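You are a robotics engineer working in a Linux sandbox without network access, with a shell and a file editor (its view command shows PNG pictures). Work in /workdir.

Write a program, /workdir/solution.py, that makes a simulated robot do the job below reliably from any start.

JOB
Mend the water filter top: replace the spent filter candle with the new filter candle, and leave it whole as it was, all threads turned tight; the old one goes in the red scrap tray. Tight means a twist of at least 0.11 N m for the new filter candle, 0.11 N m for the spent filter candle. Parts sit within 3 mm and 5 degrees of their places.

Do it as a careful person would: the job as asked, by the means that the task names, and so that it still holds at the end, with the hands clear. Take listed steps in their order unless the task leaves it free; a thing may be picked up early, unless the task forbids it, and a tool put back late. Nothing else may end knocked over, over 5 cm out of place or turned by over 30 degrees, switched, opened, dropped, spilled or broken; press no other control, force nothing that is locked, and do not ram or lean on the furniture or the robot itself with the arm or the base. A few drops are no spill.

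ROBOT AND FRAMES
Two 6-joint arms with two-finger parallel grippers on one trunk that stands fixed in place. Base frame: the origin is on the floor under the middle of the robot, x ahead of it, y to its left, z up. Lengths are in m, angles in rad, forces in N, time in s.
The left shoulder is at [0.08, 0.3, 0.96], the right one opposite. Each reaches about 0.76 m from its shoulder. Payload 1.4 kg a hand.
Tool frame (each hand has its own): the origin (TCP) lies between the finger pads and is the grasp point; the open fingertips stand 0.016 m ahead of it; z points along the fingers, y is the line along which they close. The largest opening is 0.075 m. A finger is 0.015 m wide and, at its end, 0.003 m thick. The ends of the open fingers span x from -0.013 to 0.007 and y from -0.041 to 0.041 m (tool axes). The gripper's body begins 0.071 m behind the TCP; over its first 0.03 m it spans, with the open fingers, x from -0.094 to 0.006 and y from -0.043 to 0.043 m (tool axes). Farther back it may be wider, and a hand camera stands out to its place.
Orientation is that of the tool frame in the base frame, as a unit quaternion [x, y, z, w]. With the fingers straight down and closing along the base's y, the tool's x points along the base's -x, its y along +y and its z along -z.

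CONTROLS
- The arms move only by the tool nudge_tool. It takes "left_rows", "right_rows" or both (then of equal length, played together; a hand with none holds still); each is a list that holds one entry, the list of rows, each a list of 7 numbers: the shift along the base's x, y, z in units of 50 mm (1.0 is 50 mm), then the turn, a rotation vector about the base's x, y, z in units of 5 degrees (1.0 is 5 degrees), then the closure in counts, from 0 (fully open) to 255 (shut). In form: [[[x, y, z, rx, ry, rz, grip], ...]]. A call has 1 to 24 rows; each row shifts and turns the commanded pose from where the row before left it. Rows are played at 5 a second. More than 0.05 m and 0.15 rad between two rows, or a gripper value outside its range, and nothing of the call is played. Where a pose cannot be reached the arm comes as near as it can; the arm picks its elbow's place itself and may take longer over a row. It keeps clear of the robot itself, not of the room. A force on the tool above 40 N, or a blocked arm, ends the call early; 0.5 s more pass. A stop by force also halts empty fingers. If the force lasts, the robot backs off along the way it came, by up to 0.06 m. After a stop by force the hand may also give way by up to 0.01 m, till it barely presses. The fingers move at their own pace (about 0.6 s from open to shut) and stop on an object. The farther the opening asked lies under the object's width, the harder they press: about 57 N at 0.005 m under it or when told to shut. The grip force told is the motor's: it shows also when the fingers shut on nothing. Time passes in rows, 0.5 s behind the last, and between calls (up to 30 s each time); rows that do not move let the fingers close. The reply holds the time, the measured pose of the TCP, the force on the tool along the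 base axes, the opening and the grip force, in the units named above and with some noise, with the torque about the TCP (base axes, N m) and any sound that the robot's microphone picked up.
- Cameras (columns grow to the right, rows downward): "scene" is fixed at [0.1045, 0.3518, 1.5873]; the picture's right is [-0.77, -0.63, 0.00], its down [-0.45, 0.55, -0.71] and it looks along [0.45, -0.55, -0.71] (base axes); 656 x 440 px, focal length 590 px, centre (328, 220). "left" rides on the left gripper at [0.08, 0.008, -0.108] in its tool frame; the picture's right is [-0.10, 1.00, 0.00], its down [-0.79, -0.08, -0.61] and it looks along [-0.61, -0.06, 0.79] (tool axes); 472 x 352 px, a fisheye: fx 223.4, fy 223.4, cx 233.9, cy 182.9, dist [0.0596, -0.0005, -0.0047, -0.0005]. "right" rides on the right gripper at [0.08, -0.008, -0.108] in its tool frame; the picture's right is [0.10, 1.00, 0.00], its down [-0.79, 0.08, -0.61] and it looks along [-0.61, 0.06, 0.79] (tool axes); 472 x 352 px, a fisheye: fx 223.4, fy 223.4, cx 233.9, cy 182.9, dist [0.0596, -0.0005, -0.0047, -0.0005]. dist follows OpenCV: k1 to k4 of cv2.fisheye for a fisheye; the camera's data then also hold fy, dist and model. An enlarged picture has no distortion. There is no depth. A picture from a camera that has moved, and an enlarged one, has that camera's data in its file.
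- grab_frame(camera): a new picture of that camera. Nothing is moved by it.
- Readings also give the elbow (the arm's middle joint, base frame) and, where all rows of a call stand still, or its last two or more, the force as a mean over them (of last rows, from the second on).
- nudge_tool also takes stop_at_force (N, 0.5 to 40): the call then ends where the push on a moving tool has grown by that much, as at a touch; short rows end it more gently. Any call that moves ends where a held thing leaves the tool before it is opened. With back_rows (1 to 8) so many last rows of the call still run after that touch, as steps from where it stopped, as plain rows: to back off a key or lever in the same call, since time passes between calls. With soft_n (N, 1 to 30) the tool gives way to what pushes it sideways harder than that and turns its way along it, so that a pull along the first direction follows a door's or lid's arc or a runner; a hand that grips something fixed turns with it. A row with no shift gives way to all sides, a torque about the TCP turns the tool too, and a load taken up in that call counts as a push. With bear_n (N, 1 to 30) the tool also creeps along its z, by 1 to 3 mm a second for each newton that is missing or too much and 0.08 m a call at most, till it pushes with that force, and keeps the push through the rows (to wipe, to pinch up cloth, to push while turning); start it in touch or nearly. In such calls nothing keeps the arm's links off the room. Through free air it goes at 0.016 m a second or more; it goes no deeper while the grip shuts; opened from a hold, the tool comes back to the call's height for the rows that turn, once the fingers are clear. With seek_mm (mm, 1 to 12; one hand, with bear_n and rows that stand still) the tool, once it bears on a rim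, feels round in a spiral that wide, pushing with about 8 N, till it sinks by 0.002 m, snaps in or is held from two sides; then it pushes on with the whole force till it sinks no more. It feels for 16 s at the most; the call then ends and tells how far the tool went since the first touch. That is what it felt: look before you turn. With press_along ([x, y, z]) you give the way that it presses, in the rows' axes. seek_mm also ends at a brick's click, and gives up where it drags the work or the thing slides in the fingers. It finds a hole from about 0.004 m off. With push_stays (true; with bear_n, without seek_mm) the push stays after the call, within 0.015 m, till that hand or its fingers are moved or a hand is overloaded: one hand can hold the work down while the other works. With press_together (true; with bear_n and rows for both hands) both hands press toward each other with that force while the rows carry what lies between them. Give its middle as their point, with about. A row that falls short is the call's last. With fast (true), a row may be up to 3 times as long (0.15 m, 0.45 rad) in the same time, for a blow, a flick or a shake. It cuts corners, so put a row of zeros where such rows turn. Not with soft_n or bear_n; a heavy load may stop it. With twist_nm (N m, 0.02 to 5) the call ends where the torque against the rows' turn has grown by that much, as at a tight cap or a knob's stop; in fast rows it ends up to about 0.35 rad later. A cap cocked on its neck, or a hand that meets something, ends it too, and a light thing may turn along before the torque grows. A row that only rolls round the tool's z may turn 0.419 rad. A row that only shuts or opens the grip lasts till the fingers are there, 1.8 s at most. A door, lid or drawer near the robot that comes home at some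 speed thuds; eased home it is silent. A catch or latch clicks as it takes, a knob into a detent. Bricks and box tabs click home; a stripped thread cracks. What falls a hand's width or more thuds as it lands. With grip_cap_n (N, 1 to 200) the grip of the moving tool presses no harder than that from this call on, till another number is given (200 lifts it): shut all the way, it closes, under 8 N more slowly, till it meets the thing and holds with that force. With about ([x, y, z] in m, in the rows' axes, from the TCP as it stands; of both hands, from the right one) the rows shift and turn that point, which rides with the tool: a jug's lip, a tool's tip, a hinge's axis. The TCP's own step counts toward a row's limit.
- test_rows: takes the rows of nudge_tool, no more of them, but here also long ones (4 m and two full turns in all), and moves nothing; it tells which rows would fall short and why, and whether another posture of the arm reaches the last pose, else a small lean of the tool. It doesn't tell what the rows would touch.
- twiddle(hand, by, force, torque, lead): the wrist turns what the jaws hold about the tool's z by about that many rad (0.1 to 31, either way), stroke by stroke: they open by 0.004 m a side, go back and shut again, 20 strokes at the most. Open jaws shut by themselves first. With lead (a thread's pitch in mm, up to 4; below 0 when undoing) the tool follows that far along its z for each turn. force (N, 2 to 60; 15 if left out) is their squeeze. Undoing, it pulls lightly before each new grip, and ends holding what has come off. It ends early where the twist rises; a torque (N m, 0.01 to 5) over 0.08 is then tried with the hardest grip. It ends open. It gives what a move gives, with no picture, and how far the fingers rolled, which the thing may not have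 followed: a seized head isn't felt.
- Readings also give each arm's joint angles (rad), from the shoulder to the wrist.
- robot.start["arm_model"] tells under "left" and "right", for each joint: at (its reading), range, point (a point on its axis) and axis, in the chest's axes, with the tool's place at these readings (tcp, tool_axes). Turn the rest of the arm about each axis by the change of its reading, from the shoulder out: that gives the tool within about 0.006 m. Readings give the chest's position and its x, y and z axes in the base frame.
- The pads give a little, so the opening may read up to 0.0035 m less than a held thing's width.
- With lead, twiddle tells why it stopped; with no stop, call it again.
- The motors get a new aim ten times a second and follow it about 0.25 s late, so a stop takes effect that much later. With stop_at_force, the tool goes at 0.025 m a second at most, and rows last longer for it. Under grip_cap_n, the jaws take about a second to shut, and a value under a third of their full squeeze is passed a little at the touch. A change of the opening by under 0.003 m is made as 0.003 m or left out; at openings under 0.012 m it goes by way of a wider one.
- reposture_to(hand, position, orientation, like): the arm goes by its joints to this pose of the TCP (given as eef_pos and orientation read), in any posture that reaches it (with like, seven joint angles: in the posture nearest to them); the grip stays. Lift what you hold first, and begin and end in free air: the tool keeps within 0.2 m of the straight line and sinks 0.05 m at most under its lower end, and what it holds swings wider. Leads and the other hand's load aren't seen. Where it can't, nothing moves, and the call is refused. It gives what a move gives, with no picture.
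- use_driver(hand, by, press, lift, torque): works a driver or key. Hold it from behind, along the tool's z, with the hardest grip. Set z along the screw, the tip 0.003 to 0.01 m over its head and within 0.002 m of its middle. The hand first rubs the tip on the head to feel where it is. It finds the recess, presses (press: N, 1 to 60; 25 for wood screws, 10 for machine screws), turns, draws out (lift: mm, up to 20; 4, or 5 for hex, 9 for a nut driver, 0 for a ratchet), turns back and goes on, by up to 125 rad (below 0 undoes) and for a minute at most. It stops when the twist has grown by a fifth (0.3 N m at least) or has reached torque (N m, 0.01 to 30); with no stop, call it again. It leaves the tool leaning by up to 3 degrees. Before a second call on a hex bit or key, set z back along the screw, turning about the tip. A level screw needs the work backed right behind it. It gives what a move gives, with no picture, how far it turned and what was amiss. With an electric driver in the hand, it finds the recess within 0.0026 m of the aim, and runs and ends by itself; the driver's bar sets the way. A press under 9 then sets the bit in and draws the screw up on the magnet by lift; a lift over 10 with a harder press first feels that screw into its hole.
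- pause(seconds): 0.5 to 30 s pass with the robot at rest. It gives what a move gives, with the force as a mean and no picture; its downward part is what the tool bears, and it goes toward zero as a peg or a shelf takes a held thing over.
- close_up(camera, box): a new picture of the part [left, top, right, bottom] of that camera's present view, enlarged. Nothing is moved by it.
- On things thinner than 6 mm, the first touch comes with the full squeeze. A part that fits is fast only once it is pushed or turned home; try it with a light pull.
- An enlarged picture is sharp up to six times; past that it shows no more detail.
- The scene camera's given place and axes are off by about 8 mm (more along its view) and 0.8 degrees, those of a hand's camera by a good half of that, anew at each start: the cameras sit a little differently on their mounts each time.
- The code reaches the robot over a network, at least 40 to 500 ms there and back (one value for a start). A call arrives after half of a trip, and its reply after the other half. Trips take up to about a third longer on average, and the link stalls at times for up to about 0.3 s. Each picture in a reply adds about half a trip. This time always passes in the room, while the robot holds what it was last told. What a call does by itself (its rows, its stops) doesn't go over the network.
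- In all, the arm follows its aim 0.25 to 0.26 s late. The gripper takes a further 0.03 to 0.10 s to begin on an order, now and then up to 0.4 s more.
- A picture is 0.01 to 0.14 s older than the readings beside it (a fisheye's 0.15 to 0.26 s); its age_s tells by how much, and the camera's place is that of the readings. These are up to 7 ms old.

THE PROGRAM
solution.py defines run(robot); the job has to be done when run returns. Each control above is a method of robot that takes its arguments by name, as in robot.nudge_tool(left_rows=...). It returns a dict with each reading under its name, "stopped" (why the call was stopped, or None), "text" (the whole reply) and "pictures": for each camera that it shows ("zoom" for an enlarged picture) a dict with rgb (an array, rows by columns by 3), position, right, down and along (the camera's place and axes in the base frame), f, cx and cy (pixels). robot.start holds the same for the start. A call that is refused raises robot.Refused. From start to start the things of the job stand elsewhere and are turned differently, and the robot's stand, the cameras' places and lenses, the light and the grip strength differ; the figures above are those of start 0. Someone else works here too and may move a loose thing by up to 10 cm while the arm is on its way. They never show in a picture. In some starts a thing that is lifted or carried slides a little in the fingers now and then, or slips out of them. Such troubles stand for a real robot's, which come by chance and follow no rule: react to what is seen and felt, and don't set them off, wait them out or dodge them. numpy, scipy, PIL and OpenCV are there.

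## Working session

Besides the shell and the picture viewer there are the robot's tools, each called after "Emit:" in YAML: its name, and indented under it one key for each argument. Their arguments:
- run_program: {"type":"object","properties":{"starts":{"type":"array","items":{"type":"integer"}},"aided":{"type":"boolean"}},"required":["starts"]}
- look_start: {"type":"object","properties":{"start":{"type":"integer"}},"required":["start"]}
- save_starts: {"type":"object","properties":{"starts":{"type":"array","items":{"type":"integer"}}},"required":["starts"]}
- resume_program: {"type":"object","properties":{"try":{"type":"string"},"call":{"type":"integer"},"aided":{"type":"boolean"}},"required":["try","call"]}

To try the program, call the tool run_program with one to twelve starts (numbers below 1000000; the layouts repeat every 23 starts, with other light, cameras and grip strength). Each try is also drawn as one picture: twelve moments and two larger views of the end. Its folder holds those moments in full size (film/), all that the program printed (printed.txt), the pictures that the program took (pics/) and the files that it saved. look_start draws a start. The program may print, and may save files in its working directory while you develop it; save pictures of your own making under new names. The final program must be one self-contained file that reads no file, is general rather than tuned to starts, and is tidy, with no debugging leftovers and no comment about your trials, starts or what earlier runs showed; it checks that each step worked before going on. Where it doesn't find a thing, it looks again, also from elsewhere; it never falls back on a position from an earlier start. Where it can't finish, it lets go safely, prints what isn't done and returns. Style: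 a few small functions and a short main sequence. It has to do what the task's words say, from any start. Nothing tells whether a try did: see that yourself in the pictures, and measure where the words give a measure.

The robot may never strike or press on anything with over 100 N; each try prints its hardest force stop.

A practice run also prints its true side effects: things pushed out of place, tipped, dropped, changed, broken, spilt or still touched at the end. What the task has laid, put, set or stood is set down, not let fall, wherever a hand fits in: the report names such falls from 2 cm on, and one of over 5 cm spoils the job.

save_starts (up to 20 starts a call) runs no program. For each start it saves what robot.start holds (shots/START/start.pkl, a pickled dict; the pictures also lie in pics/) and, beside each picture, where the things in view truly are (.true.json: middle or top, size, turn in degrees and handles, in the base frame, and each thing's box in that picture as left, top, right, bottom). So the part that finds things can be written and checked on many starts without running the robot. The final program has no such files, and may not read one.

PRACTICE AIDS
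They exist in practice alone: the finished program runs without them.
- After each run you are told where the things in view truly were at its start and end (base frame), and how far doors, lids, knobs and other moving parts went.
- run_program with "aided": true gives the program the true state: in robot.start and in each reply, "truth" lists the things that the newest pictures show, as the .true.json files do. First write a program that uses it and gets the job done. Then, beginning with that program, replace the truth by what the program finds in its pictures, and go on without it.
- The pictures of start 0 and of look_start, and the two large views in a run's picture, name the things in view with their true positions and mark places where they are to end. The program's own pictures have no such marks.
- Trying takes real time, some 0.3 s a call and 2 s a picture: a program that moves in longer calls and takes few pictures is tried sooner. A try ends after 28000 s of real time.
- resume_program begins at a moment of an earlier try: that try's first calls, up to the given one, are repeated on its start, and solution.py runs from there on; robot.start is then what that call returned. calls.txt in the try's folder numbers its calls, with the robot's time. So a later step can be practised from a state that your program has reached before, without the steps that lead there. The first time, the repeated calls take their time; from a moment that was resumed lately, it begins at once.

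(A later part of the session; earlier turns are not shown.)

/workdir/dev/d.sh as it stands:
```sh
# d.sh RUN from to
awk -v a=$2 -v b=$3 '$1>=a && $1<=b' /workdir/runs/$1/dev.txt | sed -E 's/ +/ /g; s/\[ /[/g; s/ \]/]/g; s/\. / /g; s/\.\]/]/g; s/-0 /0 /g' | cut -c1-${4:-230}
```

Emit:
run_program:
  starts: [23,24,25,26,27,28,29,30,31,32,33,34]
  aided: true

```text
start 23: the program ran to its end; ended at 315 s after 215 calls; force stops 0; side effects: fl chamber was pushed out of place; picture: runs/012_start23/film.png
truly, at the start (base frame, m): chamber lid middle [0.547, -0.31, 0.889], turned -90.0 degrees; new filter candle middle [0.505, 0.145, 0.774], turned 13.0 degrees; red scrap tray top [0.532, -0.123, 0.751], turned 66.0 degrees; filter chamber middle [0.547, -0.31, 0.808], turned -90.0 degrees; scrap tray middle [0.532, -0.123, 0.762], turned -24.0 degrees; filter work board middle [0.547, -0.11, 0.748], turned -90.0 degrees
truly, at the end (base frame, m): candle cage middle [0.404, -0.308, 0.794], turned -90.0 degrees; strainer dish middle [0.406, -0.452, 0.757], turned -113.0 degrees; carbon cartridge middle [0.407, -0.452, 0.766], turned -112.0 degrees; chamber lid middle [0.403, -0.643, 0.76], turned -134.0 degrees; new filter candle middle [0.505, 0.145, 0.774], turned 13.0 degrees; spent filter candle middle [0.556, -0.139, 0.791], turned -139.0 degrees; red scrap tray top [0.552, -0.049, 0.751], turned 100.0 degrees; filter chamber middle [0.573, -0.182, 0.808], turned -124.0 degrees; filter work board middle [0.547, -0.11, 0.748], turned -90.0 degrees; scrap tray middle [0.552, -0.049, 0.762], turned 10.0 degrees
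unscrew: the fingers missed the spent candle
unscrew: the spent candle is not to be found
unscrew: the spent candle is not to be found
Not done: the spent candle is not to be found
calls 216 pictures 30 time 315.3 real 813

start 24: the program ran to its end; ended at 283 s after 212 calls; force stops 0; side effects: fl chamber was pushed out of place; fl old is still touched; picture: runs/012_start24/film.png
truly, at the start (base frame, m): chamber lid middle [0.497, -0.21, 0.889], turned -90.0 degrees; new filter candle middle [0.478, 0.26, 0.774], turned 141.0 degrees; red scrap tray top [0.516, 0.066, 0.751], turned 14.0 degrees; filter chamber middle [0.497, -0.21, 0.808], turned -90.0 degrees; scrap tray middle [0.516, 0.066, 0.762], turned -76.0 degrees; filter work board middle [0.497, -0.01, 0.748], turned -90.0 degrees
truly, at the end (base frame, m): strainer dish middle [0.364, -0.352, 0.757], turned -111.0 degrees; carbon cartridge middle [0.365, -0.352, 0.766], turned -111.0 degrees; chamber lid middle [0.352, -0.547, 0.76], turned -143.0 degrees; new filter candle middle [0.478, 0.26, 0.774], turned 141.0 degrees; spent filter candle middle [0.459, -0.018, 0.893], turned 116.0 degrees; red scrap tray top [0.516, 0.066, 0.751], turned 14.0 degrees; filter chamber middle [0.459, -0.018, 0.901], turned -82.0 degrees; filter work board middle [0.497, -0.01, 0.748], turned -90.0 degrees; scrap tray middle [0.516, 0.066, 0.762], turned -76.0 degrees; leaflet middle [0.778, -0.01, 0.868], turned -90.0 degrees
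scrap: the scrap tray is not to be found
scrap: the scrap tray is not to be found
scrap: the scrap tray is not to be found
Not done: the scrap tray is not to be found
calls 213 pictures 33 time 283.0 real 709

start 25: the program ran to its end; ended at 389 s after 305 calls; force stops 1, the hardest at 44 N; side effects: fl old was dropped, not set down; picture: runs/012_start25/film.png
truly, at the start (base frame, m): chamber lid middle [0.497, -0.21, 0.889], turned -90.0 degrees; new filter candle middle [0.46, 0.299, 0.774], turned 96.0 degrees; red scrap tray top [0.426, 0.114, 0.751], turned 137.0 degrees; scrap tray middle [0.426, 0.114, 0.762], turned 47.0 degrees; filter work board middle [0.497, -0.01, 0.748], turned -90.0 degrees; filter chamber middle [0.497, -0.21, 0.808], turned -90.0 degrees
truly, at the end (base frame, m): candle cage middle [0.359, -0.205, 0.794], turned -85.0 degrees; strainer dish middle [0.361, -0.354, 0.757], turned -113.0 degrees; chamber lid middle [0.353, -0.55, 0.76], turned -141.0 degrees; new filter candle middle [0.46, 0.299, 0.774], turned 96.0 degrees; spent filter candle middle [0.439, -0.076, 0.781], turned -71.0 degrees; red scrap tray top [0.426, 0.114, 0.751], turned 137.0 degrees; filter chamber middle [0.515, -0.212, 0.808], turned -79.0 degrees; filter work board middle [0.497, -0.01, 0.748], turned -90.0 degrees; scrap tray middle [0.426, 0.114, 0.762], turned 47.0 degrees; leaflet middle [0.778, -0.01, 0.868], turned -90.0 degrees
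lift_out: the fingers missed the lid
lift_out: stopped in row 11 (right hand): the force on the tool passed its limit at 44 N (the readings are from after the stop); the commanded pose is now the measured one
scrap: the spent candle has not stayed where it was put
scrap: the fingers missed the spent candle
scrap: the spent candle is not to be found
Not done: the spent candle is not to be found
calls 306 pictures 39 time 389.2 real 953

start 26: the program ran to its end; ended at 1195 s after 821 calls; force stops 0; side effects: none; picture: runs/012_start26/film.png
truly, at the start (base frame, m): chamber lid middle [0.547, -0.36, 0.889], turned -90.0 degrees; new filter candle middle [0.507, 0.055, 0.774], turned -102.0 degrees; red scrap tray top [0.502, -0.084, 0.751], turned -89.0 degrees; filter chamber middle [0.547, -0.36, 0.808], turned -90.0 degrees; scrap tray middle [0.502, -0.084, 0.762], turned -179.0 degrees; filter work board middle [0.547, -0.16, 0.748], turned -90.0 degrees; washing basket middle [0.62, 0.455, 0.78], turned 0.0 degrees; green school t-shirt middle [0.623, 0.461, 0.769], its own corners (two of the hem, then the upper outer ends) [[0.636, 0.428, 0.745], [0.64, 0.454, 0.74], [0.708, 0.519, 0.74], [0.521, 0.434, 0.74]], the middle of its top edge [0.605, 0.505, 0.741], 22% lying open
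truly, at the end (base frame, m): candle cage middle [0.539, -0.365, 0.804], turned -92.0 degrees; strainer dish middle [0.539, -0.365, 0.862], turned -91.0 degrees; chamber lid middle [0.538, -0.365, 0.889], turned -91.0 degrees; new filter candle middle [0.54, -0.366, 0.795], turned 61.0 degrees; spent filter candle middle [0.502, -0.08, 0.785], turned -67.0 degrees; red scrap tray top [0.503, -0.083, 0.751], turned -89.0 degrees; filter chamber middle [0.54, -0.366, 0.808], turned -85.0 degrees; scrap tray middle [0.503, -0.083, 0.762], turned -179.0 degrees; filter work board middle [0.547, -0.16, 0.748], turned -90.0 degrees; washing basket middle [0.62, 0.455, 0.78], turned 0.0 degrees; leaflet middle [0.828, -0.16, 0.868], turned -90.0 degrees
refit: the lid does not sit right
refit: the lid does not sit right
calls 822 pictures 99 time 1193.9 real 2823

start 27: the program ran to its end; ended at 904 s after 576 calls; force stops 0; side effects: none; picture: runs/012_start27/film.png
truly, at the start (base frame, m): chamber lid middle [0.547, -0.36, 0.889], turned -90.0 degrees; new filter candle middle [0.525, 0.168, 0.774], turned -118.0 degrees; red scrap tray top [0.547, -0.108, 0.751], turned 97.0 degrees; filter chamber middle [0.547, -0.36, 0.808], turned -90.0 degrees; washing basket middle [0.62, 0.455, 0.78], turned 0.0 degrees; green school t-shirt middle [0.623, 0.461, 0.769], its own corners (two of the hem, then the upper outer ends) [[0.636, 0.428, 0.745], [0.64, 0.454, 0.74], [0.708, 0.519, 0.74], [0.521, 0.434, 0.74]], the middle of its top edge [0.605, 0.505, 0.741], 22% lying open; filter work board middle [0.547, -0.16, 0.748], turned -90.0 degrees
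truly, at the end (base frame, m): candle cage middle [0.523, -0.382, 0.839], turned -90.0 degrees; strainer dish middle [0.411, -0.493, 0.757], turned -111.0 degrees; carbon cartridge middle [0.411, -0.493, 0.766], turned -111.0 degrees; chamber lid middle [0.4, -0.693, 0.766], turned -132.0 degrees; new filter candle middle [0.557, -0.371, 0.795], turned 28.0 degrees; spent filter candle middle [0.551, -0.103, 0.785], turned -31.0 degrees; red scrap tray top [0.548, -0.108, 0.751], turned 97.0 degrees; washing basket middle [0.62, 0.455, 0.78], turned 0.0 degrees; green school t-shirt middle [0.623, 0.461, 0.769], its own corners (two of the hem, then the upper outer ends) [[0.636, 0.428, 0.745], [0.64, 0.454, 0.74], [0.708, 0.519, 0.74], [0.521, 0.434, 0.74]], the middle of its top edge [0.605, 0.505, 0.741], 22% lying open; scrap tray middle [0.548, -0.108, 0.762], turned 7.0 degrees; filter chamber middle [0.557, -0.371, 0.808], turned 108.0 degrees; filter work board middle [0.547, -0.16, 0.748], turned -90.0 degrees
refit: the candle cage does not go down
refit: the candle cage has not stayed where it was put
refit: the candle cage is not to be found
Not done: the candle cage is not to be found
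calls 577 pictures 57 time 903.3 real 2425

start 28: the program ran to its end; ended at 1105 s after 652 calls; force stops 0; side effects: none; picture: runs/012_start28/film.png
truly, at the start (base frame, m): chamber lid middle [0.497, -0.31, 0.889], turned -90.0 degrees; new filter candle middle [0.484, 0.198, 0.774], turned -46.0 degrees; red scrap tray top [0.41, 0.018, 0.751], turned 10.0 degrees; filter chamber middle [0.497, -0.31, 0.808], turned -90.0 degrees; filter work board middle [0.497, -0.11, 0.748], turned -90.0 degrees; scrap tray middle [0.41, 0.018, 0.762], turned -80.0 degrees; washing basket middle [0.57, 0.505, 0.78], turned 0.0 degrees; green school t-shirt middle [0.573, 0.511, 0.769], its own corners (two of the hem, then the upper outer ends) [[0.586, 0.478, 0.745], [0.59, 0.504, 0.74], [0.658, 0.569, 0.74], [0.471, 0.484, 0.74]], the middle of its top edge [0.555, 0.555, 0.741], 22% lying open
truly, at the end (base frame, m): candle cage middle [0.492, -0.31, 0.804], turned -91.0 degrees; strainer dish middle [0.492, -0.31, 0.862], turned -94.0 degrees; chamber lid middle [0.493, -0.31, 0.889], turned -90.0 degrees; new filter candle middle [0.493, -0.31, 0.795], turned 68.0 degrees; spent filter candle middle [0.41, 0.027, 0.785], turned -50.0 degrees; red scrap tray top [0.412, 0.02, 0.751], turned 9.0 degrees; filter chamber middle [0.493, -0.31, 0.808], turned -97.0 degrees; scrap tray middle [0.412, 0.02, 0.762], turned -81.0 degrees; filter work board middle [0.497, -0.11, 0.748], turned -90.0 degrees; washing basket middle [0.57, 0.505, 0.78], turned 0.0 degrees; green school t-shirt middle [0.573, 0.511, 0.769], its own corners (two of the hem, then the upper outer ends) [[0.586, 0.478, 0.745], [0.59, 0.504, 0.74], [0.658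, 0.569, 0.74], [0.471, 0.484, 0.74]], the middle of its top edge [0.555, 0.555, 0.741], 22% lying open; leaflet middle [0.778, -0.11, 0.868], turned -90.0 degrees
refit: the strainer dish does not sit right
calls 653 pictures 81 time 1103.9 real 2591

start 29: the program ran to its end; ended at 200 s after 131 calls; force stops 0; side effects: fl lid on the floor; picture: runs/012_start29/film.png
truly, at the start (base frame, m): chamber lid middle [0.547, -0.36, 0.889], turned -90.0 degrees; new filter candle middle [0.498, 0.117, 0.774], turned -151.0 degrees; red scrap tray top [0.596, -0.148, 0.751], turned -74.0 degrees; filter chamber middle [0.547, -0.36, 0.808], turned -90.0 degrees; filter work board middle [0.547, -0.16, 0.748], turned -90.0 degrees; washing basket middle [0.62, 0.455, 0.78], turned 0.0 degrees; green school t-shirt middle [0.623, 0.461, 0.769], its own corners (two of the hem, then the upper outer ends) [[0.636, 0.428, 0.745], [0.64, 0.454, 0.74], [0.708, 0.519, 0.74], [0.521, 0.434, 0.74]], the middle of its top edge [0.605, 0.505, 0.741], 22% lying open; scrap tray middle [0.596, -0.148, 0.762], turned -164.0 degrees
truly, at the end (base frame, m): candle cage middle [0.547, -0.36, 0.804], turned -90.0 degrees; strainer dish middle [0.546, -0.359, 0.862], turned -90.0 degrees; carbon cartridge middle [0.546, -0.36, 0.871], turned -90.0 degrees; chamber lid middle [-0.07, -0.649, 0.025], turned -170.0 degrees; new filter candle middle [0.498, 0.117, 0.774], turned -151.0 degrees; red scrap tray top [0.596, -0.148, 0.751], turned -74.0 degrees; washing basket middle [0.62, 0.455, 0.78], turned 0.0 degrees; green school t-shirt middle [0.623, 0.461, 0.769], its own corners (two of the hem, then the upper outer ends) [[0.636, 0.428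, 0.745], [0.64, 0.454, 0.74], [0.708, 0.519, 0.74], [0.521, 0.434, 0.74]], the middle of its top edge [0.605, 0.505, 0.741], 22% lying open
lift_out: the lid has not stayed where it was put
lift_out: the lid is not where it was
lift_out: the lid is not where it was
Not done: the lid is not where it was
calls 132 pictures 27 time 199.7 real 435

start 30: the program ran to its end; ended at 451 s after 293 calls; force stops 0; side effects: none; picture: runs/012_start30/film.png
truly, at the start (base frame, m): chamber lid middle [0.397, -0.26, 0.889], turned -90.0 degrees; new filter candle middle [0.408, 0.266, 0.774], turned -18.0 degrees; red scrap tray top [0.431, -0.011, 0.751], turned -139.0 degrees; filter chamber middle [0.397, -0.26, 0.808], turned -90.0 degrees; filter work board middle [0.397, -0.06, 0.748], turned -90.0 degrees; washing basket middle [0.47, 0.555, 0.78], turned 0.0 degrees; green school t-shirt middle [0.473, 0.561, 0.769], its own corners (two of the hem, then the upper outer ends) [[0.486, 0.528, 0.745], [0.49, 0.554, 0.74], [0.558, 0.619, 0.74], [0.371, 0.534, 0.74]], the middle of its top edge [0.455, 0.605, 0.741], 22% lying open; scrap tray middle [0.431, -0.011, 0.762], turned 131.0 degrees
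truly, at the end (base frame, m): candle cage middle [0.31, -0.156, 0.794], turned -65.0 degrees; strainer dish middle [0.381, -0.452, 0.757], turned -125.0 degrees; carbon cartridge middle [0.381, -0.452, 0.766], turned -125.0 degrees; chamber lid middle [0.251, -0.596, 0.76], turned -159.0 degrees; new filter candle middle [0.435, -0.253, 0.794], turned -41.0 degrees; spent filter candle middle [0.436, -0.003, 0.785], turned -61.0 degrees; red scrap tray top [0.439, -0.005, 0.751], turned -139.0 degrees; filter chamber middle [0.391, -0.26, 0.808], turned -89.0 degrees; filter work board middle [0.397, -0.06, 0.748], turned -90.0 degrees; scrap tray middle [0.439, -0.005, 0.762], turned 131.0 degrees; leaflet middle [0.678, -0.06, 0.868], turned -90.0 degrees; washing basket middle [0.47, 0.555, 0.78], turned 0.0 degrees; green school t-shirt middle [0.473, 0.561, 0.769], its own corners (two of the hem, then the upper outer ends) [[0.486, 0.528, 0.745], [0.49, 0.554, 0.74], [0.558, 0.619, 0.74], [0.371, 0.534, 0.74]], the middle of its top edge [0.455, 0.605, 0.741], 22% lying open; mango kulfi mould middle [0.343, 0.185, 0.509], turned -90.0 degrees
screw_in: stopped in row 4 (right hand): the held thing left the tool; the commanded pose is now the measured one
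screw_in: the new candle is not to be found
screw_in: the new candle is not to be found
Not done: the new candle is not to be found
calls 294 pictures 46 time 450.3 real 1168

start 31: the program ran to its end; ended at 390 s after 261 calls; force stops 0; side effects: fl candle is still touched; picture: runs/012_start31/film.png
truly, at the start (base frame, m): chamber lid middle [0.497, -0.36, 0.889], turned -90.0 degrees; new filter candle middle [0.502, 0.064, 0.774], turned 17.0 degrees; red scrap tray top [0.493, -0.172, 0.751], turned -68.0 degrees; filter chamber middle [0.497, -0.36, 0.808], turned -90.0 degrees; scrap tray middle [0.493, -0.172, 0.762], turned -158.0 degrees; green school t-shirt middle [0.573, 0.461, 0.769], its own corners (two of the hem, then the upper outer ends) [[0.586, 0.428, 0.745], [0.59, 0.454, 0.74], [0.658, 0.519, 0.74], [0.471, 0.434, 0.74]], the middle of its top edge [0.555, 0.505, 0.741], 22% lying open; washing basket middle [0.57, 0.455, 0.78], turned 0.0 degrees; filter work board middle [0.497, -0.16, 0.748], turned -90.0 degrees
truly, at the end (base frame, m): candle cage middle [0.352, -0.356, 0.794], turned -93.0 degrees; strainer dish middle [0.356, -0.493, 0.757], turned -116.0 degrees; chamber lid middle [0.346, -0.694, 0.76], turned -136.0 degrees; new filter candle middle [0.428, -0.02, 0.956], turned 140.0 degrees; spent filter candle middle [0.493, -0.163, 0.785], turned -68.0 degrees; red scrap tray top [0.494, -0.172, 0.751], turned -68.0 degrees; filter work board middle [0.497, -0.16, 0.748], turned -90.0 degrees; scrap tray middle [0.494, -0.172, 0.762], turned -158.0 degrees; filter chamber middle [0.487, -0.358, 0.808], turned -89.0 degrees; leaflet middle [0.778, -0.16, 0.868], turned -90.0 degrees
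screw_in: the new candle is not where it was
screw_in: the new candle is not where it was
screw_in: the new candle is not where it was
Not done: the new candle is not where it was
calls 262 pictures 41 time 389.3 real 947

start 32: the program ran to its end; ended at 1391 s after 1110 calls; force stops 0; side effects: fl chamber was pushed out of place; fl lid is still touched; picture: runs/012_start32/film.png
truly, at the start (base frame, m): chamber lid middle [0.547, -0.31, 0.889], turned -90.0 degrees; new filter candle middle [0.545, 0.16, 0.774], turned 94.0 degrees; red scrap tray top [0.477, 0.004, 0.751], turned -131.0 degrees; filter chamber middle [0.547, -0.31, 0.808], turned -90.0 degrees; filter work board middle [0.547, -0.11, 0.748], turned -90.0 degrees; scrap tray middle [0.477, 0.004, 0.762], turned 139.0 degrees
truly, at the end (base frame, m): candle cage middle [0.517, -0.264, 0.804], turned -87.0 degrees; strainer dish middle [0.517, -0.265, 0.862], turned -87.0 degrees; chamber lid middle [0.515, -0.264, 0.889], turned -89.0 degrees; new filter candle middle [0.518, -0.265, 0.795], turned -29.0 degrees; spent filter candle middle [0.475, 0.007, 0.785], turned -57.0 degrees; red scrap tray top [0.478, 0.005, 0.751], turned -131.0 degrees; filter chamber middle [0.518, -0.265, 0.808], turned -156.0 degrees; filter work board middle [0.547, -0.11, 0.748], turned -90.0 degrees; scrap tray middle [0.478, 0.005, 0.762], turned 139.0 degrees; leaflet middle [0.83, -0.094, 0.868], turned -90.0 degrees; washing basket middle [0.62, 0.505, 0.78], turned 0.0 degrees; green school t-shirt middle [0.623, 0.511, 0.769], its own corners (two of the hem, then the upper outer ends) [[0.636, 0.478, 0.745], [0.64, 0.504, 0.74], [0.708, 0.569, 0.74], [0.521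, 0.484, 0.74]], the middle of its top edge [0.605, 0.555, 0.741], 22% lying open
refit: the strainer dish does not sit right
refit: the lid does not sit right
refit: the lid does not sit right
refit: the lid does not sit right
Not done: the lid does not sit right
calls 1111 pictures 119 time 1391.3 real 3674

start 33: the program ran to its end; ended at 774 s after 537 calls; force stops 0; side effects: none; picture: runs/012_start33/film.png
truly, at the start (base frame, m): chamber lid middle [0.497, -0.26, 0.889], turned -90.0 degrees; new filter candle middle [0.497, 0.183, 0.774], turned 13.0 degrees; red scrap tray top [0.421, 0.029, 0.751], turned 159.0 degrees; filter chamber middle [0.497, -0.26, 0.808], turned -90.0 degrees; scrap tray middle [0.421, 0.029, 0.762], turned 69.0 degrees; filter work board middle [0.497, -0.06, 0.748], turned -90.0 degrees
truly, at the end (base frame, m): candle cage middle [0.482, -0.264, 0.804], turned -92.0 degrees; strainer dish middle [0.484, -0.263, 0.862], turned -92.0 degrees; chamber lid middle [0.483, -0.264, 0.889], turned -91.0 degrees; new filter candle middle [0.483, -0.263, 0.795], turned 58.0 degrees; spent filter candle middle [0.422, 0.039, 0.785], turned -66.0 degrees; red scrap tray top [0.426, 0.034, 0.751], turned 159.0 degrees; filter chamber middle [0.483, -0.263, 0.808], turned -80.0 degrees; scrap tray middle [0.426, 0.034, 0.762], turned 69.0 degrees; filter work board middle [0.497, -0.06, 0.748], turned -90.0 degrees; washing basket middle [0.57, 0.555, 0.78], turned 0.0 degrees; green school t-shirt middle [0.573, 0.561, 0.769], its own corners (two of the hem, then the upper outer ends) [[0.586, 0.528, 0.745], [0.59, 0.554, 0.74], [0.658, 0.619, 0.74], [0.471, 0.534, 0.74]], the middle of its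 top edge [0.555, 0.605, 0.741], 22% lying open; leaflet middle [0.778, -0.06, 0.868], turned -90.0 degrees
calls 538 pictures 67 time 773.9 real 1846

start 34: the program ran to its end; ended at 750 s after 464 calls; force stops 0; side effects: none; picture: runs/012_start34/film.png
truly, at the start (base frame, m): chamber lid middle [0.447, -0.31, 0.889], turned -90.0 degrees; new filter candle middle [0.429, 0.233, 0.774], turned 8.0 degrees; red scrap tray top [0.417, 0.002, 0.751], turned -36.0 degrees; filter chamber middle [0.447, -0.31, 0.808], turned -90.0 degrees; green school t-shirt middle [0.523, 0.511, 0.769], its own corners (two of the hem, then the upper outer ends) [[0.536, 0.478, 0.745], [0.54, 0.504, 0.74], [0.608, 0.569, 0.74], [0.421, 0.484, 0.74]], the middle of its top edge [0.505, 0.555, 0.741], 22% lying open; washing basket middle [0.52, 0.505, 0.78], turned 0.0 degrees; filter work board middle [0.447, -0.11, 0.748], turned -90.0 degrees; scrap tray middle [0.417, 0.002, 0.762], turned -126.0 degrees
truly, at the end (base frame, m): candle cage middle [0.439, -0.31, 0.804], turned -90.0 degrees; strainer dish middle [0.438, -0.31, 0.862], turned -90.0 degrees; carbon cartridge middle [0.438, -0.311, 0.871], turned -90.0 degrees; chamber lid middle [0.437, -0.312, 0.889], turned -91.0 degrees; new filter candle middle [0.44, -0.31, 0.795], turned 120.0 degrees; spent filter candle middle [0.419, 0.008, 0.785], turned -53.0 degrees; red scrap tray top [0.418, 0.003, 0.751], turned -36.0 degrees; filter chamber middle [0.44, -0.31, 0.808], turned -90.0 degrees; scrap tray middle [0.418, 0.003, 0.762], turned -126.0 degrees; filter work board middle [0.447, -0.11, 0.748], turned -90.0 degrees; washing basket middle [0.52, 0.505, 0.78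], turned 0.0 degrees; green school t-shirt middle [0.523, 0.511, 0.769], its own corners (two of the hem, then the upper outer ends) [[0.536, 0.478, 0.745], [0.54, 0.504, 0.74], [0.608, 0.569, 0.74], [0.421, 0.484, 0.74]], the middle of its top edge [0.505, 0.555, 0.741], 22% lying open; leaflet middle [0.728, -0.11, 0.868], turned -90.0 degrees
screw_in: the new candle is not where it was
calls 465 pictures 61 time 748.9 real 1756
```

```bash
cd /workdir; bash dev/d.sh 012_start23 0 140 200 | cut -d' ' -f1,3- | head -48
```

```text
2 calibrate right True [76.5 -11.3 -111.6]
7 calibrate right True [-0.6 0 0 -3.3 0.5 2.6] [-565 102.6 -746.6]
10 calibrate right True [0.9 -0.6 -0.1 -2.4 0.7 3.8] [-560 100.6 -747.4]
13 calibrate right True [0.8 -0.7 -0.1 -2.3 0.8 3.7] [-559.7 102.6 -748.4]
17 survey.find SEE scrap t 0.29 [4.5 33.6 10.5] tilt [0.9 0.7] T[-15 -13 15] y-24 t0 
17 survey.find SEE scrap t 0.85 [-16.8 -10.2 9.4] tilt [-1.2 0.1] T[-15 -13 15] y-24 t0 
21 survey.find.find SEE scrap t 0.92 [-16.6 -9.8 9.5] tilt [-0.5 1.2] T[-15 -13 15] y-24 t0 
25 survey.find SEE lid 0.87 [0.6 -198.5 142.4] tilt [0 -0.3] T[0 -200 142] y-90 t0 T[0 -200 61] y-90 t0
29 lift_out.take.find SEE lid 0.89 [-0.2 -199.1 142.4] tilt [-0.1 -0.3] T[0 -200 142] y-90 t0 T[0 -200 61] y-90 t0
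35 lift_out.take.pick SEE lid 0.90 [0.4 -200.3 144.2] tilt [0.1 -0.5] T[0 -200 142] y-90 t0 T[0 -200 61] y-90 t0
38 lift_out.take.pick GRIP at [-4 -201.9 166.3] miss [-0.2 1.4 3.3] e [0 0 -0.8 0.8 -0.1 0.1] F [0.8 0.4 2.8] Tz -0.02 g25.2 off [0.2 0 -3.3]
43 lift_out.set_aside.hover.check_hold SEE lid 0.93 [-139.4 -539.3 35.1] tilt [0 -0.4] T[-142 -532 30] y-133 t1 
45 lift_out.set_aside.set_down.lower PUSH 2 at [-145.3 -537.3 39.3] miss [2.3 -0.1 -6] e [0.2 0.7 0.3 -1.3 0.1 0.3] F [-0.3 -0.1 5.8] Tz -0.04 g25.2
46 lift_out.set_aside.set_down.lower RELAX [-144.7 -537.1 40.1] T[-144 -533 13] y-134 t0
50 lift_out.set_aside.set_down SEE lid 0.99 [-141.8 -539.4 18.2] tilt [0.1 0.6] T[-144 -533 13] y-134 t0 
54 lift_out.take.find SEE straine 0.87 [-2.5 -198.9 123.8] tilt [-0.2 -0.4] T[-1 -200 115] y-90 t0 T[0 -200 61] y-90 t0
59 lift_out.take.pick SEE straine 0.72 [-1.4 -199.5 123.9] tilt [-0.2 -0.4] T[-1 -200 115] y-90 t0 T[0 -200 61] y-90 t0
61 lift_out.take.pick GRIP at [-5.7 -200.6 129.2] miss [-0.3 1 0.5] e [0 -0.1 0 0.1 -0.2 -0.1] F [-1.4 0.1 2.2] Tz -0.06 g52.8 off [0.3 0 -0.5]
68 lift_out.set_aside.hover.check_hold SEE straine 0.73 [-129 -341 37.3] tilt [-0.3 -0.3] T[-131 -336 30] y-111 t0 
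70 lift_out.set_aside.set_down.lower PUSH 2 at [-137.6 -336.8 22.7] miss [3.4 -1.6 -1.5] e [-0.1 0.2 0.1 -1.5 0 0] F [-0.1 0.1 4.3] Tz 0.01 g52.8
71 lift_out.set_aside.set_down.lower RELAX [-137.5 -337 22.9] T[-135 -335 10] y-111 t0
75 lift_out.set_aside.set_down SEE straine 0.72 [-133.6 -337.9 17.9] tilt [-0.4 -0.2] T[-135 -335 10] y-111 t0 
79 lift_out.take.find SEE candle 0.86 [0.1 -198.9 58.4] tilt [-1.7 -0.6] T[0 -200 57] y-90 t0 T[0 -200 61] y-90 t0
84 lift_out.take.pick SEE candle 0.80 [1.1 -200.4 58.5] tilt [-1 -0.5] T[0 -200 57] y-90 t0 T[0 -200 61] y-90 t0
88 lift_out.take.pick GRIP at [-3.7 -202.4 108.3] miss [-0.7 1.6 -0.1] e [0 0.1 -0.2 0.4 -0.4 -0.1] F [1.4 -0.3 1.1] Tz -0.03 g20.9 off [0.7 0 0.1]
91 lift_out.set_aside.hover.check_hold SEE candle 0.81 [-139.2 -200.1 79.7] tilt [1.3 0.4] T[-139 -198 81] y-90 t1 T[0 -200 61] y-90 t0
93 lift_out.set_aside.set_down.lower PUSH 2 at [-148.5 -201.3 95.7] miss [3.3 1 -0.5] e [0.2 0.4 -0.3 -0.6 0.1 -0] F [-0.6 0.6 3.7] Tz -0.03 g20.9
94 lift_out.set_aside.set_down.lower RELAX [-148.4 -201.1 95.9] T[-144 -198 47] y-90 t0
98 lift_out.set_aside.set_down SEE candle 0.86 [-143.6 -200.5 46] tilt [0.3 -0.5] T[-143 -198 47] y-90 t0 T[0 -200 61] y-90 t0
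102 unscrew.take.find SEE spent c 0.81 [-0.3 -198.6 47.4] tilt [0 -0.6] T[0 -200 48] y-90 t0 T[0 -200 61] y-90 t0
107 unscrew.take.pick SEE spent c 0.76 [-1.1 -201.8 49] tilt [2.2 -0.4] T[0 -200 48] y-90 t0 T[0 -200 61] y-90 t0
112 unscrew.take.pick.close_on MOVE short [1.3 0.3 1.8] [0.2 -0.4 0] room 0.56 at [-5.3 -202.3 73] miss [1.3 0.3 1.8] e [-0.1 -0.2 0 -0.2 -0.3 -0.1] F [0 0.3 -0.4] Tz 0.05 g64.7
113 unscrew.take.pick GRIP at [-5.2 -202.5 73.1] miss [1.2 0.5 1.8] e [0 -0.1 -0.1 -0.1 -0.3 -0.1] F [1.7 0.4 -0.2] Tz 0.02 g52.5 off [-1.1 0 -1.8]
114 unscrew.twist PUSH 12 at [-1.5 -207.7 71.7] miss [-0.9 0.3 1.2] e [0.1 -0.1 -0.1 0.4 0.1 -0.5] F [-3.2 0.8 11.1] Tz 0.0 g52.5
115 unscrew.regrip RELAX [-0.2 -207.7 72.9] T[0 -200 48] y-1 t0
122 unscrew.regrip GRIP at [0.7 -197.6 81.4] miss [-0.4 -0.9 -3.1] e [0 0 0.7 -0.6 0.3 0] F [-3.3 0.9 -0.4] Tz 0.01 g51.9 off [-0.9 0 3.1]
123 unscrew.twist PUSH 2 at [-0.5 -206.6 81.9] miss [0.6 -0.8 -0.5] e [0 0.4 -0.6 0.5 0.3 -0.7] F [-1.8 0.8 0.6] Tz 0.01 g51.9
124 unscrew.regrip RELAX [-0.5 -206.5 82.3] T[0 -201 49] y178 t0
129 unscrew.regrip GRIP at [0.3 -196.5 78.3] miss [-0.5 -0.8 -0] e [0 0.3 -0.6 0.6 0.1 0.1] F [3.8 -0.1 0.6] Tz -0.07 g52.2 off [-0.8 0 0]
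130 unscrew.twist PUSH 2 at [-0.3 -206.8 78.6] miss [0 0.7 -0.3] e [0 0.2 -0.2 0.2 0 -0.5] F [-4 -0.4 0.8] Tz 0.01 g52.2
131 unscrew.regrip RELAX [-0.1 -206.4 79.1] T[0 -201 50] y-2 t0
137 unscrew.regrip GRIP at [0 -197.7 79.4] miss [0.2 0.1 -1.1] e [0 0.3 -0.4 0.2 -0.2 0.1] F [2.8 -0.1 2] Tz -0.03 g52.2 off [0.1 0 1.1]
138 unscrew.twist PUSH 2 at [-0.3 -205.8 80] miss [0.4 0.2 -0.7] e [0 0.1 -0.1 0.1 -0.1 -0.5] F [-4.3 0.8 1.2] Tz -0.04 g51.9
139 unscrew.regrip RELAX [-0.3 -205 80.5] T[0 -201 51] y177 t0
```

```bash
cd /workdir && bash dev/d.sh 012_start24 85 200 200 | cut -d' ' -f1,3- | head -42
```

```text
88 lift_out.take.pick SEE candle 0.70 [0.7 -196 59.5] tilt [-1.2 -0.3] T[0 -200 57] y-90 t0 T[0 -200 61] y-90 t0
91 lift_out.take.pick GRIP at [-4.4 -198.6 109.6] miss [-0.4 1.3 -0.4] e [0.1 0 0.3 -0.4 -0.1 0.1] F [-0.9 -0.8 1.4] Tz -0.02 g20.4 off [0.1 0 0.4]
97 lift_out.set_aside.hover.check_hold SEE candle 0.80 [-142.7 -199.5 81] tilt [1 -0.2] T[-142 -203 78] y-85 t1 T[0 -200 61] y-90 t0
99 lift_out.set_aside.set_down.lower PUSH 2 at [-146.2 -202.4 99.8] miss [2.2 0.9 -3.8] e [0 1.1 -0.1 -0.9 -0.1 -0.1] F [-0.8 -0.9 7.3] Tz 0.01 g20.4
100 lift_out.set_aside.set_down.lower RELAX [-145.8 -203 101] T[-141 -204 47] y-86 t0
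104 lift_out.set_aside.set_down SEE candle 0.81 [-141.4 -198.8 50.9] tilt [0.1 -0] T[-141 -203 47] y-86 t0 T[0 -200 61] y-90 t0
108 unscrew.take.find SEE spent c 0.82 [-0.8 -195.2 50.6] tilt [0.7 0.2] T[0 -200 48] y-90 t0 T[0 -200 61] y-90 t0
114 unscrew.take.pick SEE spent c 0.75 [-2 -196 50.2] tilt [2 0.6] T[0 -200 48] y-90 t0 T[0 -200 61] y-90 t0
117 unscrew.take.pick GRIP at [-4.1 -197.3 76.6] miss [-0.8 0.7 -0.6] e [0.1 -0.2 0.5 -0.5 -0.1 -0.2] F [-2.4 -0.4 1] Tz 0.04 g51.7 off [0.6 0 0.6]
118 unscrew.twist PUSH 12 at [-3.3 -200 74] miss [1.1 -0.6 2.6] e [0.1 -2.5 3.8 -4 0.6 0.5] F [-4.5 -0.1 10] Tz 0.01 g51.7
119 unscrew.regrip RELAX [-1.2 -200.2 78.2] T[1 -200 50] y1 t1
126 unscrew.regrip GRIP at [-3.4 -192.8 78.5] miss [-3.3 -0.5 0.7] e [0.1 0 -0.2 0.9 0 -0.2] F [-2 0.1 1.8] Tz 0.0 g51.4 off [0.3 0 -0.7]
127 unscrew.twist PUSH 2 at [-3.4 -202 79.3] miss [-1.6 1.2 -0.8] e [1.2 -1.8 3.3 -3.3 2.6 1.1] F [-0.1 1.5 2.9] Tz -0.05 g51.4
128 unscrew.regrip RELAX [-2 -202.7 80.9] T[0 -200 51] y-179 t1
136 unscrew.regrip GRIP at [-4.2 -190.9 78.6] miss [-2.7 -1.3 0.6] e [-0.1 -0.2 0.4 0.3 0.1 -0.1] F [-0.5 -0.9 0.4] Tz -0.01 g51.7 off [-0.7 0 -0.6]
138 unscrew.twist PUSH 12 at [-4.6 -200.7 76.2] miss [-0.2 0 2.4] e [1.3 -1.9 2.7 -2.6 3.2 0.4] F [0.8 -0.4 10.8] Tz -0.03 g51.5
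139 unscrew.regrip RELAX [-3 -202.5 78.9] T[-1 -200 51] y1 t1
144 unscrew.regrip GRIP at [-6.4 -188.8 80.1] miss [-1.7 -1.1 -0.9] e [0 0.3 -0.3 0.7 0 -0.1] F [1.5 -0.2 0.2] Tz -0.02 g51.4 off [-0.7 0 0.9]
145 unscrew.twist PUSH 2 at [-5.2 -202.3 80.1] miss [-0.9 4 0] e [1.2 -1.6 2.7 -3 1.8 0.7] F [-2.5 -0.9 1.2] Tz -0.03 g51.4
146 unscrew.regrip RELAX [-4.1 -204.1 81.3] T[-2 -200 52] y-179 t1
150 unscrew.regrip GRIP at [-6.4 -192.9 78.7] miss [-2.7 -0.3 0.5] e [0 0.1 -0.2 0.9 -0.1 -0.3] F [0.6 0.1 0.4] Tz 0.02 g51.7 off [0.3 0 -0.5]
152 unscrew.twist PUSH 2 at [-9.5 -198.6 78.2] miss [2.1 -2.2 0.5] e [0.7 -1.5 2.6 -3 2.7 0.6] F [-1.5 1 1.7] Tz -0.04 g51.7
153 unscrew.regrip RELAX [-8.8 -199.1 80] T[-6 -198 53] y2 t1
157 unscrew.regrip GRIP at [-11.3 -188 79] miss [-3 0.2 0.2] e [0 -0.3 0.5 0.2 -0.1 -0.1] F [-0.5 -0.8 0.2] Tz 0.01 g51.5 off [0.9 0 -0.2]
159 unscrew.twist PUSH 2 at [-11.3 -198.5 79.5] miss [-1.4 3.7 -0.4] e [1.1 -1.4 2.5 -2.7 1.6 0.4] F [-0.6 0.1 1.2] Tz -0.04 g51.5
160 unscrew.comes_off RELAX [-10 -200.7 81.1] T[-8 -197 54] y-178 t1
161 unscrew.comes_off PUSH at [-14.5 -203.1 87.9] miss [4.5 2.4 5.2] e [0.6 -1.7 1.7 -2.5 1.1 0.5] F [-3.7 -0.2 -8.4] Tz 0.0 g51.5
162 unscrew MOVE short [10.4 2.3 20.3] [-1.4 -2.8 -0.4] room 0.83 at [-26.8 -194.8 88.7] miss [10.4 2.3 20.3] e [0.7 -1.5 -2.3 1.4 2.2 0.7] F [2.8 1.3 -6.6] Tz 0.06 g51.5
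163 scrap.find.travel MOVE short [5 -2.5 14.4] [-0.3 -2.8 -0.9] room 0.24 at [-3.9 -66.2 191.4] miss [4.9 -2.5 14.4] e [0.1 -2 0.6 -1 1.7 0.5] F [1.6 0.6 -5.9] Tz 0.0 g51.5
166 scrap.find SEE scrap t 0.48 [9.2 102.3 3.7] tilt [3.3 4.1] T[19 76 15] y-76 t0 
166 scrap.find SEE scrap t 0.38 [-112.8 134.4 14] tilt [3.1 0.4] T[19 76 15] y-76 t0 
170 scrap.find SEE scrap t 0.47 [21.1 92 8.2] tilt [1.3 -2.7] T[19 76 15] y-76 t0 
170 scrap.find SEE scrap t 0.47 [21.1 92 8.2] tilt [1.3 -2.7] T[19 76 15] y-76 t0 
171 scrap.find.travel MOVE short [3.9 -2.3 17] [0.7 -1.4 -0.6] room 0.28 at [-42.4 -14.5 190.9] miss [3.9 -2.3 17] e [-0.4 -0.8 -2.3 1.5 0.4 0.2] F [3.8 2 -6.4] Tz 0.0 g51.5
174 scrap.find SEE scrap t 0.13 [18.4 64.3 15.8] tilt [1.1 -0.7] T[19 76 15] y-76 t0 
174 scrap.find SEE scrap t 0.51 [-51.2 157.9 8.1] tilt [2.2 3.8] T[19 76 15] y-76 t0 
178 scrap.find SEE scrap t 0.13 [19.6 90.6 14.9] tilt [1.2 -1.1] T[19 76 15] y-76 t0 
178 scrap.find SEE scrap t 0.45 [-56.7 179.3 14] tilt [1.6 2.7] T[19 76 15] y-76 t0 
179 back_off MOVE short [0.2 0 30.4] [0 0 -0.1] room -0.02 at [-42.4 -0.6 205.5] miss [-1.1 -1 30.3] e [0 7.4 -21.6 13.9 0 0.1] F [-1.6 -1.1 -7.8] Tz 0.0 g51.5
180 scrap.find.travel MOVE short [5.3 3.4 48.6] [2.2 -3.7 0.1] room 0.24 at [-4.3 -72.1 157.2] miss [5.3 3.4 48.6] e [0 -1.9 -7.6 5.1 -0.2 -0.1] F [7.1 4 -6.5] Tz 0.02 g51.5
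181 scrap.find MOVE short [9.8 -4.7 33] [1.7 -2.2 -0.2] room 0.24 at [-13.3 -55.6 172.8] miss [9.8 -4.7 33] e [-1.2 0.1 -7.6 4.7 -0.6 -0.9] F [-0.3 0.1 -8.6] Tz -0.01 g51.5
183 scrap.find SEE scrap t 0.32 [-1.2 66.5 10.8] tilt [1.9 0.7] T[19 76 15] y-76 t0 
```

```bash
cd /workdir && bash dev/d.sh 012_start23 140 180 200 | cut -d' ' -f1,3- | head -22; echo; bash dev/d.sh 012_start24 0 40 200 | cut -d' ' -f1,3- | head; for s in 23 24 25 26 27 28 29 30 31 32 33 34; do echo $s; grep -E "calibrate (right|left)" runs/012_start$s/dev.txt | awk 'NR==1||NR==4||NR==5||NR==8' | sed -E 's/ +/ /g' | cut -d' ' -f4- | tr '\n' ' '; echo; done
```

```text
143 unscrew.regrip GRIP at [0.5 -197.5 77.7] miss [-0.6 0.3 0.6] e [0 -0.3 0.4 -0.3 0.1 -0.3] F [-0.7 0.1 1.7] Tz 0.02 g52.2 off [0.2 0 -0.6]
144 unscrew.twist PUSH 2 at [-0.2 -205.3 78.7] miss [0 0.3 -1] e [0 0.4 -0.6 0.5 0 -0.6] F [-0.6 -0.5 3.5] Tz -0.04 g52.2
145 unscrew.regrip RELAX [-0.3 -205 79.1] T[0 -201 52] y-3 t0
150 unscrew.regrip GRIP at [0.8 -196.3 79.1] miss [-0.6 -0.9 -0.8] e [-0.1 -0.2 0.5 -0.3 0 -0.1] F [-0.4 0.6 -0.2] Tz 0.01 g52.2 off [-0.9 0 0.8]
151 unscrew.twist PUSH 2 at [-0.2 -206.1 79.4] miss [0.4 0 -0.3] e [0 0.5 -0.7 0.4 0 -0.4] F [-4.8 0.2 1.3] Tz -0.04 g52.2
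152 unscrew.comes_off RELAX [-0.2 -206.4 79.8] T[0 -201 53] y176 t0
153 unscrew.comes_off PUSH at [-2.9 -206.3 81.5] miss [2.7 -0.1 10.2] e [-0.1 -0.5 -1.5 1.2 0 -0] F [-4.3 -0.5 -6.7] Tz 0.0 g52.2
154 unscrew.regrip RELAX [-2.5 -205.9 80.8] T[-2 -201 54] y176 t1
158 unscrew.regrip GRIP at [-2.7 -196.9 77] miss [-0.2 -0.2 1.2] e [0 0.1 -0.6 0.6 0.2 0.1] F [3.8 -1.1 -0.3] Tz -0.03 g52.2 off [-0.2 0 -1.2]
159 unscrew.twist PUSH 2 at [-3.7 -205.8 77.2] miss [0.7 0.4 -0.1] e [0 0.9 -1.8 1.4 -0.2 -0.2] F [-2.8 -0.3 0.6] Tz -0.03 g52.2
160 unscrew.comes_off RELAX [-3.4 -204.9 77.4] T[-3 -200 54] y-4 t1
161 unscrew.comes_off PUSH at [-6.5 -205 79.9] miss [3.1 0.1 9.5] e [0 -0.4 -1.5 1 0 0.2] F [1.1 0.4 -1.9] Tz -0.03 g52.2
162 unscrew.regrip RELAX [-6.4 -205 78.5] T[-6 -200 55] y-4 t1
166 unscrew.regrip GRIP at [-3.6 -198.9 78] miss [-2.7 1.8 0.2] e [0.1 -0.3 0.3 0.1 -0.2 -0.5] F [-0.8 0.3 1] Tz 0.0 g52.2 off [1.8 0 -0.2]
168 unscrew.twist PUSH 2 at [-6.1 -204.5 78.4] miss [-0.2 1.2 -0.3] e [0 0.7 -1.2 1.2 -0.5 -0.5] F [-3 0 1] Tz -0.03 g52.2
169 unscrew.comes_off RELAX [-5.9 -204 78.6] T[-5 -200 54] y178 t2
170 unscrew.comes_off PUSH at [-8.5 -203.8 82] miss [2.6 -0.2 8.5] e [-0.1 -0.6 -0.9 0.6 0 -0] F [-0.4 0.3 -2.1] Tz 0.03 g52.2
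171 unscrew.regrip RELAX [-7.6 -203.6 81.6] T[-7 -200 57] y178 t1
173 unscrew.regrip MOVE short [-6.2 7.2 -7.8] [1.7 1.8 0] room 0.28 at [-1.3 -205.2 86] miss [-6.2 7.2 -7.8] e [0.2 0.8 0.3 0.8 -1.7 0.3] F [-4.6 -2.2 1.3] Tz 0.05 g65.3
178 unscrew.regrip.close_on MOVE short [-6.1 4.5 -4.3] [0.8 1.5 0.2] room 0.28 at [-1.4 -202.5 82.6] miss [-6.1 4.5 -4.3] e [0.2 0 0.8 0.5 -0.8 0] F [-0.9 -3.7 6.2] Tz 0.11 g65.0

2 calibrate right True [78.3 -11.3 -98.2]
7 calibrate right True [-0.1 0 0 2.2 -0.9 5.1] [-490.2 10.7 -742.1]
10 calibrate right True [0.9 0 0 2.1 -0.9 6.1] [-487.8 4.6 -742.5]
13 calibrate right True [0.4 0.4 0 1.4 -1.1 5.4] [-491.5 4.2 -740.8]
17 survey.find SEE scrap t 0.84 [18.1 84.7 14] tilt [1.2 -0.5] T[19 76 15] y-76 t0 
21 survey.find SEE lid 0.92 [2.3 -194.9 144.6] tilt [0.2 0.1] T[0 -200 142] y-90 t0 T[0 -200 61] y-90 t0
25 lift_out.take.find SEE lid 0.93 [1.4 -195 145] tilt [0 -0] T[0 -200 142] y-90 t0 T[0 -200 61] y-90 t0
31 lift_out.take.pick SEE lid 0.92 [1.4 -196.3 144.7] tilt [0.1 -0.2] T[0 -200 142] y-90 t0 T[0 -200 61] y-90 t0
36 lift_out.take.pick GRIP at [-2.7 -197.3 170.2] miss [-0.4 -0.2 -0.1] e [0 0 0.1 0.1 0 0.1] F [0.1 -0.1 0.6] Tz 0.06 g25.1 off [0.4 0 0.1]
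23
right True [ 76.5 -11.3 -111.6] right True [ 0.8 -0.7 -0.1 -2.3 0.8 3.7] [-559.7 102.6 -748.4] 
24
right True [ 78.3 -11.3 -98.2] right True [ 0.4 0.4 0. 1.4 -1.1 5.4] [-491.5 4.2 -740.8] 
25
right True [ 73.8 -3.8 -101.6] right True [ 0.3 0.4 -0. 0.9 -2.5 1.6] [-494.1 3.2 -741. ] 
26
right True [ 72.9 -7.7 -103.3] right True [ 1. -0.6 -0. -1. -0.8 0.1] [-554.1 149.6 -747.9] left True [ 80.4 6. -101.2] left True [ 0.3 0.2 -0. 3.4 2.5 -1.6] [-538.3 152.8 -747.4] 
27
right True [ 80. -3.1 -103.1] right True [ 1.3 -0.5 -0.2 -2.7 -1.3 0.3] [-564.1 145. -746.7] left True [ 83.9 5.4 -108.3] left True [-1. 0.2 -0. 0.7 -0.8 1.3] [-550.1 157.6 -745.7] 
28
right True [ 80.2 -10.3 -106.1] right True [ 1.3 -0.7 -0.1 -1.2 -0.1 0.6] [-504.7 99.9 -747.7] left True [ 75.9 10.6 -99.7] left True [ 1.2 0.3 0. -0.8 3. -2.5] [-499.9 104.2 -739.8] 
29
right True [ 77.6 -3.8 -102. ] right True [ 1. -0.5 -0.1 0.5 0.5 0.1] [-549.1 152.7 -749.9] 
30
right True [ 85.1 -4.8 -110. ] right True [ 1. 0.2 0. 5.3 -0.4 1.5] [-376.8 57. -745.3] left True [ 77.9 4.5 -107.5] left True [ 0.5 -0.4 0.1 -1.2 0.9 -2.9] [-403.9 59.1 -745.1] 
31
right True [ 83.2 -6.8 -101. ] right True [ 2.1 -0.7 -0.1 2.5 0.9 0.4] [-491.3 149.2 -749.8] left True [ 86.1 10. -109.8] left True [ 0.1 0.7 0. 3.1 0.2 -1.4] [-487.2 160.3 -743.1] 
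32
right True [ 78.7 -8.6 -109.4] right True [ 1. -0.8 -0.1 1.9 -0.8 3.5] [-541.5 96.4 -750.3] left True [ 78.6 6.1 -110.7] left True [ 0.8 -0.4 -0. 1.9 2. -3.4] [-543.2 108.3 -750.4] 
33
right True [ 79.4 -7.6 -104.3] right True [ 1.4 0.3 0. -2.1 2. 3.8] [-507.3 56.7 -740. ] left True [ 83.6 15.9 -113.1] left True [ 0.1 0.2 0.1 2.2 0.4 -2.2] [-490.1 57. -743. ] 
34
right True [ 80.6 -6.5 -105.8] right True [ 1.6 -0.7 -0. 1.4 1.3 0.7] [-444. 103.2 -747.5] left True [ 72.7 3.1 -100.7] left True [ 0.2 0. 0. 1.9 -0. 3.5] [-439.4 111.4 -744.8] 
```

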